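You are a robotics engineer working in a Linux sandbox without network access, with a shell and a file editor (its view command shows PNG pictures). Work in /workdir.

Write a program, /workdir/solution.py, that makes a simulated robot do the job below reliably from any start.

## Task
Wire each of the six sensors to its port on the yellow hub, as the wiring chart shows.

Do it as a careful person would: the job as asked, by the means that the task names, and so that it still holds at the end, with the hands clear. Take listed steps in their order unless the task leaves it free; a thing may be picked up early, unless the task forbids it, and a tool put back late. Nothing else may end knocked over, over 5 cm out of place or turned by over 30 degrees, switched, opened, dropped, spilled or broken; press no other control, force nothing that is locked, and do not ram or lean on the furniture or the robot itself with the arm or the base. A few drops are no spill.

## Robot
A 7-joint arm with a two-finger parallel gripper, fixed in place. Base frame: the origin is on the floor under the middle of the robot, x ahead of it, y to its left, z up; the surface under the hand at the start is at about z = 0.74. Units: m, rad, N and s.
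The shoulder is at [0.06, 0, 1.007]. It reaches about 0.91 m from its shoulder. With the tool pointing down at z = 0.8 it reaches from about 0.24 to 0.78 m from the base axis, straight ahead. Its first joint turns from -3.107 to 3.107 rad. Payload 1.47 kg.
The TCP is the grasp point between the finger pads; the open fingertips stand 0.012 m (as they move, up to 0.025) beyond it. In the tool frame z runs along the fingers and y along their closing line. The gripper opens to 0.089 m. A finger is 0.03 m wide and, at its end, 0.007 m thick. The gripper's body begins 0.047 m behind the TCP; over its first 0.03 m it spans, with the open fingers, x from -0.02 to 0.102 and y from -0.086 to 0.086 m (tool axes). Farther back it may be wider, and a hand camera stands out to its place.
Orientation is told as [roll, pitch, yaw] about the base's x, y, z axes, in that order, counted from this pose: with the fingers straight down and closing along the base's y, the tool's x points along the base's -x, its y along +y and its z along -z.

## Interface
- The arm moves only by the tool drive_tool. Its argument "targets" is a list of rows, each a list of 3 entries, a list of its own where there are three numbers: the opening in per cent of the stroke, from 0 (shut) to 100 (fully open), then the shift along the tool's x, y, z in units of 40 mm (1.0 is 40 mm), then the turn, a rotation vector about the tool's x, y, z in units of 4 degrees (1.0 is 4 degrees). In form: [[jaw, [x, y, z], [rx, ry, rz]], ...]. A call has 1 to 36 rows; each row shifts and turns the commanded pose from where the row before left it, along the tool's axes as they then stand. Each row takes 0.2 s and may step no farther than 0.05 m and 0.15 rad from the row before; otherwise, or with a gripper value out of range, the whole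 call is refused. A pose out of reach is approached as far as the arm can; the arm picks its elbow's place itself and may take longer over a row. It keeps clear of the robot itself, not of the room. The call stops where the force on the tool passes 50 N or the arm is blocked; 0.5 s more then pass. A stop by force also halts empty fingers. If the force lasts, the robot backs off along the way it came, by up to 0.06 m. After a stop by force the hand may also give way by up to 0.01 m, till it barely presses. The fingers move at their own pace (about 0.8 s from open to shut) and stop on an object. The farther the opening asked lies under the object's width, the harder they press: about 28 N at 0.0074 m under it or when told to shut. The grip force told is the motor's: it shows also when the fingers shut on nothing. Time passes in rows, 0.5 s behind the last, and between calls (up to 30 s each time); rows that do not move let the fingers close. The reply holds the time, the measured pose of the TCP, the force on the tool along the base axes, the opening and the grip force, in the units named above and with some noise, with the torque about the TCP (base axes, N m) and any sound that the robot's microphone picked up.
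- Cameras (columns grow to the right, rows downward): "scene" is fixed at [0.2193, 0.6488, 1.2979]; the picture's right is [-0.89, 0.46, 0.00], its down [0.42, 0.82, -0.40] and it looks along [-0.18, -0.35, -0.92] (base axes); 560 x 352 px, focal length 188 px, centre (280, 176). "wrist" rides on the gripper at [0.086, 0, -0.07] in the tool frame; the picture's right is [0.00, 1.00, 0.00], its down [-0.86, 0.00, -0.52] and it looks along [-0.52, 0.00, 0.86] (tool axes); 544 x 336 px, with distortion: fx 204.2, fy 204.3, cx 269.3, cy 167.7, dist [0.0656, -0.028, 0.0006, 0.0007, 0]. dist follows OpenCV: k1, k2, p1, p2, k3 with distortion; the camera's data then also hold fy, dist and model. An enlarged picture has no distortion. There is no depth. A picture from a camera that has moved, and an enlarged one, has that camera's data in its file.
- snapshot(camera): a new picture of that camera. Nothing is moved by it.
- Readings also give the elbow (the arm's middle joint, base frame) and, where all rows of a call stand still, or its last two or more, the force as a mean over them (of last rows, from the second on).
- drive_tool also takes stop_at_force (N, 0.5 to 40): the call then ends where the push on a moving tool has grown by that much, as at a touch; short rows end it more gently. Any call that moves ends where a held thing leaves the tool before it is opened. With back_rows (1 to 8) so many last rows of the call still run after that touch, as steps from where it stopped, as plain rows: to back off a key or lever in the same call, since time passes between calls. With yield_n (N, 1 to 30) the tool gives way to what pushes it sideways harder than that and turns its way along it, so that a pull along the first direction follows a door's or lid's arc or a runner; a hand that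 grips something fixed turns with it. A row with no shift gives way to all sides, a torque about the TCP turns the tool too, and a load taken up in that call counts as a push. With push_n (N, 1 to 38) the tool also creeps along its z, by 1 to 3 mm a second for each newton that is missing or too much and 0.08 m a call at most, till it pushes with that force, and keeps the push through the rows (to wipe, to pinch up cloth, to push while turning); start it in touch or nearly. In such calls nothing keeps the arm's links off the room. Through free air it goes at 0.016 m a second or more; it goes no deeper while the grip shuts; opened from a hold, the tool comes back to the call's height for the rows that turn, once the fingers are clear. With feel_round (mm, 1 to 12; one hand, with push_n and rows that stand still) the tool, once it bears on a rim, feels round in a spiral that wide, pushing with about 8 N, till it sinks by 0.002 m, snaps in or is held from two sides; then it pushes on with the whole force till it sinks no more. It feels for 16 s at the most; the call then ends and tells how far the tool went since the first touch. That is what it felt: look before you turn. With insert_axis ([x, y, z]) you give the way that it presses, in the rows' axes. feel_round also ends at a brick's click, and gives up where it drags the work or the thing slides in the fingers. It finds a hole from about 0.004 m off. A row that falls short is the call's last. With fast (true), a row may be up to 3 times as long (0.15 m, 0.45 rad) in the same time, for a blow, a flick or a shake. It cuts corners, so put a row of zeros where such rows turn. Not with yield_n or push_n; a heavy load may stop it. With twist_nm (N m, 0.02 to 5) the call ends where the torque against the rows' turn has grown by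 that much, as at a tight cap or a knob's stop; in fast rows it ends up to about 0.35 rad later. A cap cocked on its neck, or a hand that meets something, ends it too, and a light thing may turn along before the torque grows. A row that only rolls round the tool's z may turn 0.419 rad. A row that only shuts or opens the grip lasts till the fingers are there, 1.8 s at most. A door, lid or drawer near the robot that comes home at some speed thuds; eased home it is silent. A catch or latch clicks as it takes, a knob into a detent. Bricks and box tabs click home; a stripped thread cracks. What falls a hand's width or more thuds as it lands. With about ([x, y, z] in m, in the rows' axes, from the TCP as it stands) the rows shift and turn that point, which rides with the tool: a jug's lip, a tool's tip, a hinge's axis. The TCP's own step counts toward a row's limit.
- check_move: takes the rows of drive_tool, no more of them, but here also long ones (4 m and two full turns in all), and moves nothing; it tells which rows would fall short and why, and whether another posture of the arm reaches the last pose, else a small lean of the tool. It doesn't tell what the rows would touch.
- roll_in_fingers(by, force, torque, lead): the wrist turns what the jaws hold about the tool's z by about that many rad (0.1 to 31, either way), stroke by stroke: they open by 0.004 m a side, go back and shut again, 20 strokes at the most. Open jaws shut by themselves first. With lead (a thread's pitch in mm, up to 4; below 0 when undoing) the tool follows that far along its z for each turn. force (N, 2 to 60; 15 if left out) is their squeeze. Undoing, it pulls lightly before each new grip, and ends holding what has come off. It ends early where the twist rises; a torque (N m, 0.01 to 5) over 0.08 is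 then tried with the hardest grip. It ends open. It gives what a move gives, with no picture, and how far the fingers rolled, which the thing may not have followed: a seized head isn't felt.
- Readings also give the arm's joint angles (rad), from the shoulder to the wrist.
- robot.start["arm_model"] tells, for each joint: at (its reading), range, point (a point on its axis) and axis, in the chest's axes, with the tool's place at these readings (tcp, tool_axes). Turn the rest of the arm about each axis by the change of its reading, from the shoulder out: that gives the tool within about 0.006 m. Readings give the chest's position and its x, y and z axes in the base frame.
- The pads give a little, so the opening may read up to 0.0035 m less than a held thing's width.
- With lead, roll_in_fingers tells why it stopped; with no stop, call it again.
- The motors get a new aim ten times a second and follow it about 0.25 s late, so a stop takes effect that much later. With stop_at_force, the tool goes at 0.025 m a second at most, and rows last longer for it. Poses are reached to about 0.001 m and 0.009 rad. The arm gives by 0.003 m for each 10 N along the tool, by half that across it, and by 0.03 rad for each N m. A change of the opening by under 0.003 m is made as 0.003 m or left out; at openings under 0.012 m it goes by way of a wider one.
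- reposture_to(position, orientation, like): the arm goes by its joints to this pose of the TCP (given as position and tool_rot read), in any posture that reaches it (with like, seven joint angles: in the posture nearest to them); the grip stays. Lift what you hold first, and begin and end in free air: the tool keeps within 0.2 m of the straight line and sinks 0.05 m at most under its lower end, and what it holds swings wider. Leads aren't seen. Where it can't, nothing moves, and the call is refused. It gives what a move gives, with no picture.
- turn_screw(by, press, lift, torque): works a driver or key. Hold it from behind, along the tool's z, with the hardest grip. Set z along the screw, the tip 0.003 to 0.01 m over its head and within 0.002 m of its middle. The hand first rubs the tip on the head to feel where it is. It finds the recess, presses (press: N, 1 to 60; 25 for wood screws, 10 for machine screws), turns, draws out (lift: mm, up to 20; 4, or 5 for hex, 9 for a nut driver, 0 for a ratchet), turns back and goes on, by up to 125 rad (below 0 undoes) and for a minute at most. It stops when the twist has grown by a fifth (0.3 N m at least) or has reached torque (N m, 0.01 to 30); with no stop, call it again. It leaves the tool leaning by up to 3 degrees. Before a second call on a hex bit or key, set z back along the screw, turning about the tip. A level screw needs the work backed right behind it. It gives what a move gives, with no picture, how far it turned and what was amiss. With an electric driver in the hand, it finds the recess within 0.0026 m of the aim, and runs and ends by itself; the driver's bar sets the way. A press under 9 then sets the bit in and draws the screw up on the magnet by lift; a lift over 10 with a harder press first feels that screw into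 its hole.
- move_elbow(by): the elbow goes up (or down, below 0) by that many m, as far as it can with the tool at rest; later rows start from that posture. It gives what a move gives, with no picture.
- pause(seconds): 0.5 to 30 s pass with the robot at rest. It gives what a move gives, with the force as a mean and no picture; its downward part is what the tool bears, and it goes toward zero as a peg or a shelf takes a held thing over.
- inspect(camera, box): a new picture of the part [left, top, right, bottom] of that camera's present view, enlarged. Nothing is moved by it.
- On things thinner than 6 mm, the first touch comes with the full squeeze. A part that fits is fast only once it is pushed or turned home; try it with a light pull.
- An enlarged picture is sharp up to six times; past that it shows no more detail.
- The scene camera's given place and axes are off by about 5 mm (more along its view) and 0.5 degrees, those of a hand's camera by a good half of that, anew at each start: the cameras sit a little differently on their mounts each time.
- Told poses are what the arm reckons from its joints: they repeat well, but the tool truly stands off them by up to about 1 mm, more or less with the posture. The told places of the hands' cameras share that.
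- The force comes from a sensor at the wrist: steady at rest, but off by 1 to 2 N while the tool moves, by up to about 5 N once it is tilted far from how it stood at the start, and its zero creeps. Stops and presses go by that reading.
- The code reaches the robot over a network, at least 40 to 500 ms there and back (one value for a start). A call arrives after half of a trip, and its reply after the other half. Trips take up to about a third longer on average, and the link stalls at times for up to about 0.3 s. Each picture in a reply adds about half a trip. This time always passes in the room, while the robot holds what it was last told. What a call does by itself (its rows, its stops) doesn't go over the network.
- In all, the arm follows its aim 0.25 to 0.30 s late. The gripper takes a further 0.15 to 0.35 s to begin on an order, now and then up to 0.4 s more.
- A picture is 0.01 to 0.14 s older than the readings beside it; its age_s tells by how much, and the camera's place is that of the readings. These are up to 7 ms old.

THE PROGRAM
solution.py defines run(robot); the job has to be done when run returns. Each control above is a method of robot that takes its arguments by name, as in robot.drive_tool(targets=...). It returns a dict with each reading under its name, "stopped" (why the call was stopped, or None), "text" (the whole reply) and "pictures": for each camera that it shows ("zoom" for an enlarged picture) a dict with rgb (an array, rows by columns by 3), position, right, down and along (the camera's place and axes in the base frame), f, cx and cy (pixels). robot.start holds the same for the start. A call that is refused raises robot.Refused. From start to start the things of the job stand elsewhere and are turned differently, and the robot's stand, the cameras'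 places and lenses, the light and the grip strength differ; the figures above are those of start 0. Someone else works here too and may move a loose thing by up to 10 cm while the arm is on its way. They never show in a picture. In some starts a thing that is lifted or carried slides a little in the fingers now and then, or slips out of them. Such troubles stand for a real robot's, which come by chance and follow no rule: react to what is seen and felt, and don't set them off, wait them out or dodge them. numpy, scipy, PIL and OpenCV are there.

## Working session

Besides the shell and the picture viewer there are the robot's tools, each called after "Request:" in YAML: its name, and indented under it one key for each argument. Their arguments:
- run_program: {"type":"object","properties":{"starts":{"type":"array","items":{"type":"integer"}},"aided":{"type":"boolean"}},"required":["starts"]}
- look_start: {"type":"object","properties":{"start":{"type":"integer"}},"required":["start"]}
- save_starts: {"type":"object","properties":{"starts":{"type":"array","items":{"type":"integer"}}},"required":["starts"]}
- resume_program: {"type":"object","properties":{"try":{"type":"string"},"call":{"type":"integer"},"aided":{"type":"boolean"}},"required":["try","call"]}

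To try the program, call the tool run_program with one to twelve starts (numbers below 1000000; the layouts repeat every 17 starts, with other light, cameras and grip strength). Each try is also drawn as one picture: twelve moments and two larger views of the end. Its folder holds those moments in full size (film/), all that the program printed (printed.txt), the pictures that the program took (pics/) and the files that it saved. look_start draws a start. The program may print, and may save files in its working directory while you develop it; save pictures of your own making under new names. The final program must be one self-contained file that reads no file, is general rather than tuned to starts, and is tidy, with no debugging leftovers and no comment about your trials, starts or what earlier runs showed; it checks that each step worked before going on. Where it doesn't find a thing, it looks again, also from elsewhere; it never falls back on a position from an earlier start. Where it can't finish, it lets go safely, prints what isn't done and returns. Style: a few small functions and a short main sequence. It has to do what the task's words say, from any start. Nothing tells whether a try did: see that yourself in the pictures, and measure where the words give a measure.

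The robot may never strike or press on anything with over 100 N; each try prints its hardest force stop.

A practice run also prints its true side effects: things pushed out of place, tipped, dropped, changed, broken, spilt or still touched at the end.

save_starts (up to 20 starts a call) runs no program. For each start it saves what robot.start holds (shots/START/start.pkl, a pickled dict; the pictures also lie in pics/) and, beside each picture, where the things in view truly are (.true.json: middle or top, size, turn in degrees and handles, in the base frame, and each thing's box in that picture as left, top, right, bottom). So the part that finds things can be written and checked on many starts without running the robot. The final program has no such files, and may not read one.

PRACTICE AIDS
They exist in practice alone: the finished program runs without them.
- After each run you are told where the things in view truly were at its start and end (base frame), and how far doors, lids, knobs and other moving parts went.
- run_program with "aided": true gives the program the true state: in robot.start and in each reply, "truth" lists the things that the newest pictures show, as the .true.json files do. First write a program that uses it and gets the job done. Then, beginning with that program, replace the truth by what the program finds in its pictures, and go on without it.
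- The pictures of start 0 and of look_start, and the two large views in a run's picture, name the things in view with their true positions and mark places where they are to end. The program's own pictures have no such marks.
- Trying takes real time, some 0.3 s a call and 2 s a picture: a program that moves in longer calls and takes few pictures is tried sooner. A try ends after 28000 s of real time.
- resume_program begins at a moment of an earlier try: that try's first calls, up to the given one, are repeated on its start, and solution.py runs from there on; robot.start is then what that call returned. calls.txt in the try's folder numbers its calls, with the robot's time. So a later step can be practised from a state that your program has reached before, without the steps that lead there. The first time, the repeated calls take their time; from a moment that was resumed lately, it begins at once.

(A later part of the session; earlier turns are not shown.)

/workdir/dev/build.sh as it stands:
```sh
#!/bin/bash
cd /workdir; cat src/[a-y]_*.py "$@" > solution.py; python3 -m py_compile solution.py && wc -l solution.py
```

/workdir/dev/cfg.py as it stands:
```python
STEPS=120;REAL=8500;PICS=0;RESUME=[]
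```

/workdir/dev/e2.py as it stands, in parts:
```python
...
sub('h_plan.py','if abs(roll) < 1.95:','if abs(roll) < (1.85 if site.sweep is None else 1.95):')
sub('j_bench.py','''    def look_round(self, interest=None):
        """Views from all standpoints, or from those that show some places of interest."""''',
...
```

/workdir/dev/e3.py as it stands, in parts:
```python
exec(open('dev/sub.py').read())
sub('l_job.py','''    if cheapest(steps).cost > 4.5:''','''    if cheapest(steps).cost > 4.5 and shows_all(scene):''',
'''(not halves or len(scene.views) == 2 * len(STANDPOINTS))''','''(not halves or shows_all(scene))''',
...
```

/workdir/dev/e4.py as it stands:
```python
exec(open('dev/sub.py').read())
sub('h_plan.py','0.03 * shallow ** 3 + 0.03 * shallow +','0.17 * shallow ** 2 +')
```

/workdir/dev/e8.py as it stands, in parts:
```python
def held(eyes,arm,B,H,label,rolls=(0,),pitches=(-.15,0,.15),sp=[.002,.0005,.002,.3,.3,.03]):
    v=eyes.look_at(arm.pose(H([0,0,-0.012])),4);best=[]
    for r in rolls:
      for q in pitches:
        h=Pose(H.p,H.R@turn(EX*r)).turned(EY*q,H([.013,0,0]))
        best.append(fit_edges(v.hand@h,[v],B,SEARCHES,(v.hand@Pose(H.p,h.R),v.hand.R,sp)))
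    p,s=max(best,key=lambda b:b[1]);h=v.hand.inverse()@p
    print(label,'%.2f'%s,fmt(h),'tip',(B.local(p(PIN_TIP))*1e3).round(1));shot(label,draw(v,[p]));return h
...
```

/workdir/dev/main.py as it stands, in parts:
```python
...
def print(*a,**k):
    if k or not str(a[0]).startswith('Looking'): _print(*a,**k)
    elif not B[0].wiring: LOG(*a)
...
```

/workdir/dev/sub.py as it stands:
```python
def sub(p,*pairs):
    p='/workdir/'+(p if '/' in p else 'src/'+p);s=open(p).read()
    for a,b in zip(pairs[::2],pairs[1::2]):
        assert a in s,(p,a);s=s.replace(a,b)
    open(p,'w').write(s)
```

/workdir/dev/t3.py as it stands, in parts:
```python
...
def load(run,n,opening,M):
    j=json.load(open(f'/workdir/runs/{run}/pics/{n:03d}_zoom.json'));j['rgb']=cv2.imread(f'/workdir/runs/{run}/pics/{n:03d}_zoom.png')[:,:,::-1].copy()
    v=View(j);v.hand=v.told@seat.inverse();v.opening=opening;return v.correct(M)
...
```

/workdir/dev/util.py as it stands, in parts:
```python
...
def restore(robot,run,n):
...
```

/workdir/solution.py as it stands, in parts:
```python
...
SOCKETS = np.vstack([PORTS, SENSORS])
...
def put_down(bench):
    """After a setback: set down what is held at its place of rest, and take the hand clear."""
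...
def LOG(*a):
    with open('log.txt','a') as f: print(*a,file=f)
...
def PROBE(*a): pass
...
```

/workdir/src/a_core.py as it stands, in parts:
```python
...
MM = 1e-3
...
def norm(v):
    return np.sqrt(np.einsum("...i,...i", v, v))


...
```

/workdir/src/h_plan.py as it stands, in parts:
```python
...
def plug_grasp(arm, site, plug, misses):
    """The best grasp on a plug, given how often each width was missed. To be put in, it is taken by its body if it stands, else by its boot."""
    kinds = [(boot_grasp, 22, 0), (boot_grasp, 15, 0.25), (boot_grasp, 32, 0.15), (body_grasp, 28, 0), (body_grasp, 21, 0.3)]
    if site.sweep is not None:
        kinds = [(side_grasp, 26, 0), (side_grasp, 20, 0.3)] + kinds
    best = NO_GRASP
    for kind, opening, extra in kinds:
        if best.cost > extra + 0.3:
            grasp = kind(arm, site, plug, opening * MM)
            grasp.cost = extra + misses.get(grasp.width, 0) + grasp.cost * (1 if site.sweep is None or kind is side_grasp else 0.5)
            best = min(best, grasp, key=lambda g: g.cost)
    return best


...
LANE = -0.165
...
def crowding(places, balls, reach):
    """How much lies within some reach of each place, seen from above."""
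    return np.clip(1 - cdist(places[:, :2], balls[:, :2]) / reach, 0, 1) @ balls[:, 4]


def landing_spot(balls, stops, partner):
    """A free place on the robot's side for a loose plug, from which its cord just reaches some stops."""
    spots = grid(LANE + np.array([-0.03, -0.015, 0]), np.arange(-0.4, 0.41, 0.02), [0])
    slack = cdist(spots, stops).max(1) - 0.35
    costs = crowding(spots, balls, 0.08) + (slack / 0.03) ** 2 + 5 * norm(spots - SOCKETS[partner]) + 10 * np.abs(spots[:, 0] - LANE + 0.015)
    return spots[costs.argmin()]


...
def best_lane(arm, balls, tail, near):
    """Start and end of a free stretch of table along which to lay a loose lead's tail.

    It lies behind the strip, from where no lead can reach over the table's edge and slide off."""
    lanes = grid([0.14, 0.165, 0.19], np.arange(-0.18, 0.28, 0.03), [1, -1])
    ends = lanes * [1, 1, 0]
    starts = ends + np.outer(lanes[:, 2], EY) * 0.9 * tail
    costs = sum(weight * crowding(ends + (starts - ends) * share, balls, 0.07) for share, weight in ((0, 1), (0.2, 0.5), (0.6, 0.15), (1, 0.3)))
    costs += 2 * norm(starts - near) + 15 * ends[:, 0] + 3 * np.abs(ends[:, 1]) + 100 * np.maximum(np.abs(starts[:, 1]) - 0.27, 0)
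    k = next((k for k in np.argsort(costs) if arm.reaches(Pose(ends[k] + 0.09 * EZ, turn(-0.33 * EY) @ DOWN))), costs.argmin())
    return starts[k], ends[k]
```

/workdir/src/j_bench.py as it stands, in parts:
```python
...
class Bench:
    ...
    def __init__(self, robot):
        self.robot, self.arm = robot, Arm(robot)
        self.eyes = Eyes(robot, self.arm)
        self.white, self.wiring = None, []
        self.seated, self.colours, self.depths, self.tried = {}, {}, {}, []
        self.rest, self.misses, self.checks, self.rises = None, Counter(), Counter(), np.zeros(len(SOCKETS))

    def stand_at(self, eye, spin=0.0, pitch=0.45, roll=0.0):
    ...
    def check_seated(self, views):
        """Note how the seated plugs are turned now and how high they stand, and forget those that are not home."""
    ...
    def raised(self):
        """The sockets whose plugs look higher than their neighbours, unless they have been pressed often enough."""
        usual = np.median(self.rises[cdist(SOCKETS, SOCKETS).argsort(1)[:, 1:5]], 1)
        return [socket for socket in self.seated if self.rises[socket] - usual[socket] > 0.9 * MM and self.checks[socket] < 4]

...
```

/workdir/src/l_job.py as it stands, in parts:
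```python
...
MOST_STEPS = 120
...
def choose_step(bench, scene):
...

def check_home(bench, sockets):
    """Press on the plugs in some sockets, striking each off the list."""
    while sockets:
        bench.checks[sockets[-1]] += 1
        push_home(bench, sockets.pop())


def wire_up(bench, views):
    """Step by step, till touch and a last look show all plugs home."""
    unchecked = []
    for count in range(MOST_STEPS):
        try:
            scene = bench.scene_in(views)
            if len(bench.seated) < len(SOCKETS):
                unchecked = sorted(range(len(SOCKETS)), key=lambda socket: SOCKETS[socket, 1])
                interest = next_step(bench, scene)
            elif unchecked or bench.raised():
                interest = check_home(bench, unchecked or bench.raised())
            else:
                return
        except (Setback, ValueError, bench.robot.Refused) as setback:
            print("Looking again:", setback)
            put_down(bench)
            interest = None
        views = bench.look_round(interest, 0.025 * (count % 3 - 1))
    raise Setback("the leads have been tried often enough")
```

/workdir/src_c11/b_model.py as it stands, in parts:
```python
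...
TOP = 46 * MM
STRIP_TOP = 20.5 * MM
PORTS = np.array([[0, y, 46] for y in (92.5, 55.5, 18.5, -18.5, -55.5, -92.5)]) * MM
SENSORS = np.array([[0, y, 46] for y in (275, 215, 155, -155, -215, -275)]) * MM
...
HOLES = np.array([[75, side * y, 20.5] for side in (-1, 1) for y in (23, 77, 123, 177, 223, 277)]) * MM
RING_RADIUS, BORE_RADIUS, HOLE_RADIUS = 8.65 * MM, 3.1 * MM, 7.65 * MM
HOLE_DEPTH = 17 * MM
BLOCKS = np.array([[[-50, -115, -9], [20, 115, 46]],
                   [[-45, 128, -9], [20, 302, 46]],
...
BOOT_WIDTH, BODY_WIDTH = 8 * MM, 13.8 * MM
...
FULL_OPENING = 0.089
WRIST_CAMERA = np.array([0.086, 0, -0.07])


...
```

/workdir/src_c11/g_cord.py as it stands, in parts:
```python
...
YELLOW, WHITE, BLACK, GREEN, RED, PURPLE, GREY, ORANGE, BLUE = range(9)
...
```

```bash
cd /workdir; for s in 52 53 55 58 59 62; do echo "-- $s"; grep -h "50 N\|passed\|over 50\|force stop" runs/037_start$s/moves.txt | cut -c1-330 | head -3; done; grep -h "stopped" runs/037_start52/moves.txt | sed 's/.*stopped/stopped/' | sed 's/[0-9]\+/N/g' | cut -c1-110 | sort | uniq -c
```

```text
-- 52
2330 drive 3 3751.0 [ 0.394 -0.453  0.843] [-1.12  0.46  0.21  1.81 -0.12  0.9  -0.07] [-2.  1.  1.] heard: snap|stops so far: 1, the hardest at 50 N|stopped in row 3: the force on the tool passed its limit at 50 N (the readings are from after the stop); the commanded pose is now the measured one
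2331 drive 1 3751.8 [ 0.394 -0.453  0.844] [-1.12  0.46  0.21  1.81 -0.12  0.9  -0.08] [-1. -0. -2.] stops so far: 1, the hardest at 50 N
2332 drive 1 3753.3 [ 0.394 -0.453  0.857] [-1.12  0.44  0.21  1.8  -0.12  0.92 -0.08] [-1. -0. -2.] stops so far: 1, the hardest at 50 N
-- 53
778 drive 1 1220.8 [0.4   0.414 0.777] [ 0.58  0.51  0.32  1.98 -0.25  0.68  1.58] [-0.  1.  6.] mean force: [0.01, 0.34, 6.84]|stops so far: 1, the hardest at 50 N|stopped in row 1: the force on the tool passed its limit at 50 N (the readings are from after the stop); the commanded pose is now the measured one
781 drive 1 1222.5 [0.4   0.414 0.778] [ 0.58  0.51  0.32  1.98 -0.25  0.68  1.57] [0. 0. 1.] mean force: [0.31, 0.32, 1.37]|stops so far: 1, the hardest at 50 N
782 drive 2 1223.5 [0.399 0.412 0.833] [ 0.56  0.39  0.35  1.97 -0.19  0.8   1.53] [0. 0. 0.] stops so far: 1, the hardest at 50 N
-- 55
224 drive 3 450.9 [0.48  0.436 0.843] [ 0.89  0.59 -0.11  1.58  0.07  0.98 -0.03] [-1. -0.  3.] heard: snap|stops so far: 1, the hardest at 50 N|stopped in row 3: the force on the tool passed its limit at 50 N (the readings are from after the stop); the commanded pose is now the measured one
225 drive 1 452.0 [0.48  0.436 0.843] [ 0.89  0.59 -0.11  1.58  0.07  0.98 -0.03] [-0.  0.  1.] stops so far: 1, the hardest at 50 N
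226 drive 1 453.2 [0.481 0.437 0.857] [ 0.89  0.57 -0.11  1.58  0.07  0.99 -0.02] [0. 0. 1.] stops so far: 1, the hardest at 50 N
-- 58
249 drive 9 418.4 [0.64  0.186 0.836] [ 0.48  0.57 -0.03  1.7  -0.62  0.89 -0.7 ] [-0.  0. -1.] stops so far: 1, the hardest at 50 N|stopped in row 7: the force on the tool passed its limit at 50 N (the readings are from after the stop); the commanded pose is now the measured one
250 drive 1 419.4 [0.645 0.185 0.845] [ 0.48  0.57 -0.03  1.68 -0.61  0.91 -0.72] [ 0.  0. -1.] stops so far: 1, the hardest at 50 N
253 drive 9 433.1 [0.445 0.228 0.811] [ 0.34  0.12  0.2   2.45 -0.09  0.43 -1.58] [ 0. -0. -1.] stops so far: 1, the hardest at 50 N
-- 59
1260 drive 3 1841.8 [0.55  0.095 0.844] [-0.52  0.35  0.75  2.08 -0.33  0.83  0.43] [-0.  0.  2.] heard: snap|stops so far: 1, the hardest at 50 N|stopped in row 3: the force on the tool passed its limit at 50 N (the readings are from after the stop); the commanded pose is now the measured one
1261 drive 1 1842.6 [0.55  0.095 0.844] [-0.52  0.35  0.75  2.08 -0.33  0.83  0.43] [-0.  0.  1.] stops so far: 1, the hardest at 50 N
1262 drive 1 1843.5 [0.55  0.095 0.856] [-0.53  0.32  0.76  2.08 -0.29  0.84  0.4 ] [-0.  0.  1.] stops so far: 1, the hardest at 50 N
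-- 62
788 drive 3 1273.9 [ 0.55  -0.056  0.843] [-0.03  0.25 -0.09  2.11  0.03  0.79 -0.13] [-1. -0.  0.] heard: snap|stops so far: 1, the hardest at 50 N|stopped in row 3: the force on the tool passed its limit at 50 N (the readings are from after the stop); the commanded pose is now the measured one
789 drive 1 1274.8 [ 0.551 -0.056  0.843] [-0.03  0.25 -0.09  2.11  0.03  0.79 -0.13] [-1. -0. -1.] stops so far: 1, the hardest at 50 N
790 drive 1 1275.7 [ 0.55  -0.055  0.856] [-0.03  0.22 -0.09  2.11  0.03  0.82 -0.13] [-0.  0. -2.] stops so far: 1, the hardest at 50 N
      9 stopped in row N: the force on the tool changed by as much as was asked; the commanded pose now lies on the ro
      1 stopped in row N: the force on the tool passed its limit at N N (the readings are from after the stop); the co
      1 stopped in row N: the held thing left the tool; the commanded pose is now the measured one
```

```bash
cd /workdir; cat > /tmp/e.py <<'E'
exec(open('/workdir/dev/sub.py').read())
sub('l_job.py','''    for count in range(MOST_STEPS):
        try:
''','''    for count in range(MOST_STEPS):
        interest = None
        try:
''','''                interest = check_home(bench''','''                check_home(bench''','''            put_down(bench)
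            interest = None
''','''            put_down(bench)
''')
sub('h_plan.py','''    """The best grasp on a plug, given how often each width was missed. To be put in, it is taken by its body if it stands, else by its boot."""''','''    """The best grasp on a plug; misses tells how often the fingers have failed to close on each width.

    To be put in, it is taken by its body if it stands, else by its boot."""''')
sub('j_bench.py','''        self.seated, self.colours, self.depths, self.tried = {}, {}, {}, []
        self.rest, self.misses, self.checks, self.rises = None, Counter(), Counter(), np.zeros(len(SOCKETS))
''','''        # By socket: its plug, that cord's colour, how deep the plug felt, how high it looks, how often it was checked.
        self.seated, self.colours, self.depths = {}, {}, {}
        self.rises, self.checks = np.zeros(len(SOCKETS)), Counter()
        # The steps and grasps that have not yet led on, and where to set down what is held.
        self.tried, self.misses, self.rest = [], Counter(), None
''')
E
python /tmp/e.py; dev/build.sh; python - <<'E'
import ast,re,collections
s=open('/workdir/solution.py').read();t=ast.parse(s)
names=set()
for n in ast.walk(t):
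    if isinstance(n,(ast.FunctionDef,ast.ClassDef)): names.add(n.name)
for n in t.body:
    if isinstance(n,ast.Assign):
        for x in ast.walk(n.targets[0]):
            if isinstance(x,ast.Name): names.add(x.id)
c=collections.Counter(re.findall(r'\w+',s))
print('unused',[n for n in names if c[n]<2])
for f in ast.walk(t):
    if isinstance(f,ast.FunctionDef):
        used={x.id for x in ast.walk(f) if isinstance(x,ast.Name) and isinstance(x.ctx,ast.Load)}
        st={x.id for x in ast.walk(f) if isinstance(x,ast.Name) and isinstance(x.ctx,ast.Store)}|{a.arg for a in f.args.args}
        u=st-used-{'_','self'}
        if u: print(f.name,u)
import builtins
defined=names|set(dir(builtins))|{x.id for x in ast.walk(t) if isinstance(x,ast.Name) and isinstance(x.ctx,ast.Store)}|{a.arg for a in ast.walk(t) if isinstance(a,ast.arg)}|{(a.asname or a.name) for a in ast.walk(t) if isinstance(a,ast.alias)}|{h.name for h in ast.walk(t) if isinstance(h,ast.ExceptHandler)}
print('undefined',{x.id for x in ast.walk(t) if isinstance(x,ast.Name)}-defined)
print([(i+1,len(l)) for i,l in enumerate(s.split('\n')) if len(l)>140])
print([l for l in s.split('\n') if re.search(r'open\(|pickle|imwrite|truth|PROBE|LOG',l)])
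E
grep -n "^\s*#" solution.py
```

```text
2210 solution.py
unused ['__matmul__', 'BORE_RADIUS', 'WRIST_CAMERA', 'STRIP_TOP', 'HOLE_DEPTH']
undefined set()
[(1430, 141), (1474, 144)]
[]
16:# ---------------------------------------------------------------- geometry
115:# ---------------------------------------------------------------- shapes of the things
116:# Board frame: on the table under the hub's middle and under the row of sockets;
117:# x points from the sockets to the parking strip, z up.
139:# Room taken by the chart's stand, a second stand and a box.
144:# Plug frame: where the axes of the body and the boot meet; z away from the pin, x along the boot.
145:# Each part is (axis, outline as [place along the axis, radius]).
159:# Tool frame.
189:# ---------------------------------------------------------------- the arm
372:# ---------------------------------------------------------------- pictures
454:# ---------------------------------------------------------------- the board
568:# ---------------------------------------------------------------- finding plugs
832:# ---------------------------------------------------------------- measuring a plug closely
929:# ---------------------------------------------------------------- tracing cords
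933:# Tints as (log red over green, log blue over both), against the white of the labels.
1110:# ---------------------------------------------------------------- choosing grasps
1324:# ---------------------------------------------------------------- choosing places
1326:# Points on the top edges of the board's walls, with x pointing away from the wall.
1480:# ---------------------------------------------------------------- reading the chart
1548:# ---------------------------------------------------------------- looking at the bench
1552:# Places for the camera, each with the x at which it looks and the pitch of the hand.
1567:        # By socket: its plug, that cord's colour, how deep the plug felt, how high it looks, how often it was checked.
1570:        # The steps and grasps that have not yet led on, and where to set down what is held.
1653:# ---------------------------------------------------------------- taking hold
1739:# ---------------------------------------------------------------- carrying
1797:# ---------------------------------------------------------------- putting a plug in
1875:# ---------------------------------------------------------------- the steps of the job
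1984:# ---------------------------------------------------------------- choosing the next step
2180:# ---------------------------------------------------------------- the job
```

```bash
cd /workdir; cat > /tmp/e.py <<'E'
exec(open('/workdir/dev/sub.py').read())
sub('b_model.py','STRIP_TOP = 20.5 * MM\n','','RING_RADIUS, BORE_RADIUS, HOLE_RADIUS = 8.65 * MM, 3.1 * MM, 7.65 * MM\nHOLE_DEPTH = 17 * MM\n','RING_RADIUS, HOLE_RADIUS = 8.65 * MM, 7.65 * MM\n','WRIST_CAMERA = np.array([0.086, 0, -0.07])\n','')
sub('h_plan.py','''    costs = crowding(spots, balls, 0.08) + (slack / 0.03) ** 2 + 5 * norm(spots - SOCKETS[partner]) + 10 * np.abs(spots[:, 0] - LANE + 0.015)
''','''    costs = crowding(spots, balls, 0.08) + (slack / 0.03) ** 2
    costs += 5 * norm(spots - SOCKETS[partner]) + 10 * np.abs(spots[:, 0] - LANE + 0.015)
''','''    costs = sum(weight * crowding(ends + (starts - ends) * share, balls, 0.07) for share, weight in ((0, 1), (0.2, 0.5), (0.6, 0.15), (1, 0.3)))
''','''    costs = sum(weight * crowding(ends + (starts - ends) * share, balls, 0.07)
                for share, weight in ((0, 1), (0.2, 0.5), (0.6, 0.15), (1, 0.3)))
''')
E
python /tmp/e.py; cat > dev/t75.py <<'E'
exec(open('/workdir/dev/load.py').read());exec(open('/workdir/dev/util.py').read())
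for run in sorted(os.listdir('runs')):
    if run.startswith('037'):
        f=sorted(glob.glob('runs/%s/st*.pkl'%run))[-1];b,sc=restore(None,run,int(f[-8:-4]));b.check_seated(sc.views);print(run,len(b.seated),b.raised())
for n in (1582,1690,2166):
  for m in (0,1,2,3):
    b,sc=restore(None,'037_start51',n);b.misses[BLACK,BOOT_WIDTH]=m;st=choose_step(b,sc);print(n,m,st.action.__name__,'%.2f w%.0f'%(st.cost,st.grasp.width*1e3))
E
python dev/t75.py; echo "STEPS=120;REAL=8500;PICS=0;RESUME=[('037_start57',1960)]" > dev/cfg.py; dev/build.sh dev/util.py dev/main.py
```

```text
037_start51 12 []
037_start52 12 []
037_start53 12 []
037_start54 12 []
037_start55 12 []
037_start56 12 []
037_start57 12 [0]
037_start58 12 []
037_start59 12 []
037_start60 12 []
037_start61 12 []
037_start62 12 []
1582 0 straighten 3.49 w8
1582 1 straighten 4.49 w8
1582 2 bring_over 5.00 w4
1582 3 bring_over 5.00 w4
1690 0 straighten 4.87 w8
1690 1 bring_over 5.26 w4
1690 2 bring_over 5.26 w4
1690 3 bring_over 5.26 w4
2166 0 straighten 3.30 w8
2166 1 straighten 4.30 w8
2166 2 bring_over 4.48 w4
2166 3 bring_over 4.48 w4
2381 solution.py
```

Request:
resume_program:
  try: "037_start57"
  call: 1960

```text
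start 57: the program ran to its end; ended at 3290 s after 73 calls; force stops 0; side effects: none; picture: runs/040_start57/film.png
truly, at the start (base frame, m): yellow sensor lead middle [0.632, -0.183, 0.766]; orange sensor plug middle [0.663, -0.15, 0.748], turned 31.0 degrees; orange sensor plug middle [0.619, -0.079, 0.746], turned -135.0 degrees; white sensor lead middle [0.632, -0.307, 0.766]; orange sensor plug middle [0.717, -0.213, 0.747], turned 32.0 degrees; orange sensor plug middle [0.533, -0.306, 0.748], turned 136.0 degrees; black sensor lead middle [0.502, -0.322, 0.803]; orange sensor plug middle [0.583, -0.251, 0.749], turned -30.0 degrees; orange sensor plug middle [0.449, -0.39, 0.749], turned 132.0 degrees; green sensor lead middle [0.379, -0.49, 0.772]; orange sensor plug middle [0.458, -0.528, 0.747], turned 129.0 degrees; orange sensor plug middle [0.401, -0.579, 0.747], turned -60.0 degrees; red sensor lead middle [0.246, -0.67, 0.766]; orange sensor plug middle [0.221, -0.72, 0.746], turned -113.0 degrees; orange sensor plug middle [0.268, -0.577, 0.75], turned -58.0 degrees; purple sensor lead middle [0.3, -0.557, 0.772]
truly, at the end (base frame, m): yellow sensor lead middle [0.397, -0.288, 0.788]; orange sensor plug middle [0.372, -0.396, 0.798], turned 35.0 degrees; orange sensor plug middle [0.534, -0.235, 0.798], turned 73.0 degrees; white sensor lead middle [0.478, -0.212, 0.799]; orange sensor plug middle [0.427, -0.343, 0.798], turned 8.0 degrees; orange sensor plug middle [0.577, -0.193, 0.798], turned 80.0 degrees; black sensor lead middle [0.293, -0.463, 0.844]; orange sensor plug middle [0.319, -0.45, 0.798], turned 46.0 degrees; orange sensor plug middle [0.274, -0.493, 0.798], turned 44.0 degrees; green sensor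 lead middle [0.296, -0.411, 0.794]; orange sensor plug middle [0.397, -0.372, 0.798], turned 54.0 degrees; orange sensor plug middle [0.237, -0.534, 0.798], turned 3.0 degrees; red sensor lead middle [0.445, -0.3, 0.822]; orange sensor plug middle [0.495, -0.274, 0.798], turned 34.0 degrees; orange sensor plug middle [0.455, -0.317, 0.798], turned -10.0 degrees; purple sensor lead middle [0.228, -0.465, 0.787]
seated 12 steps 0 t 3282 real 74
```

```bash
cd /workdir; dev/build.sh; cp solution.py dev/final_v1.py; md5sum solution.py; tail -75 solution.py; df -h /workdir | tail -1
```

```text
2209 solution.py
b6a019630daeb22e3c97c329560f89d3  solution.py
    return freeing if freeing.cost < 6 else step


def next_step(bench, scene):
    """Do what brings the job on; gives the places to look at afterwards, or None for the whole bench."""
    step = choose_step(bench, scene)
    if step.cost == np.inf:
        raise Setback("nothing is seen that can be taken")
    grasp = step.grasp
    bench.tried.append((step.action.__name__, step.lead.colour, step.lead.cord[grasp.index] if grasp.plug is None else grasp.plug.p))
    places = step.action(bench, scene, step.lead, grasp, *step.sockets)
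    if step.action is plug_in:
        bench.tried = [entry for entry in bench.tried if entry[1] != step.lead.colour]
    return places if sum(socket in bench.seated for socket in step.sockets) == 1 else None


def check_home(bench, sockets):
    """Press on the plugs in some sockets, striking each off the list."""
    while sockets:
        bench.checks[sockets[-1]] += 1
        push_home(bench, sockets.pop())


def wire_up(bench, views):
    """Step by step, till touch and a last look show all plugs home."""
    unchecked = []
    for count in range(MOST_STEPS):
        interest = None
        try:
            scene = bench.scene_in(views)
            if len(bench.seated) < len(SOCKETS):
                unchecked = sorted(range(len(SOCKETS)), key=lambda socket: SOCKETS[socket, 1])
                interest = next_step(bench, scene)
            elif unchecked or bench.raised():
                check_home(bench, unchecked or bench.raised())
            else:
                return
        except (Setback, ValueError, bench.robot.Refused) as setback:
            print("Looking again:", setback)
            put_down(bench)
        views = bench.look_round(interest, 0.025 * (count % 3 - 1))
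    raise Setback("the leads have been tried often enough")


# ---------------------------------------------------------------- the job

def get_ready(bench):
    """Find the board and read the chart, looking again from elsewhere if need be; gives the views of the board."""
    for aside in (0.0, 0.05, -0.05):
        try:
            views = bench.settle_in(aside)
            bench.learn_wiring(views)
            return views
        except Setback as setback:
            print("Looking again:", setback)
            bench.arm.withdraw()
    raise Setback("the board or the chart could not be made out")


def report(bench):
    for sensor, port in bench.wiring:
        if not {sensor, port} <= set(bench.seated):
            print(f"Not done: sensor {sensor - len(PORTS) + 1} from the left is not wired to port {port + 1}.")


def run(robot):
    bench = Bench(robot)
    try:
        wire_up(bench, get_ready(bench))
        print("All six sensors are wired.")
    except (Setback, robot.Refused) as trouble:
        print("The job is not done:", trouble)
        put_down(bench)
        report(bench)
    bench.arm.withdraw()
/dev/vda        252G   45G   37G  55% /
```

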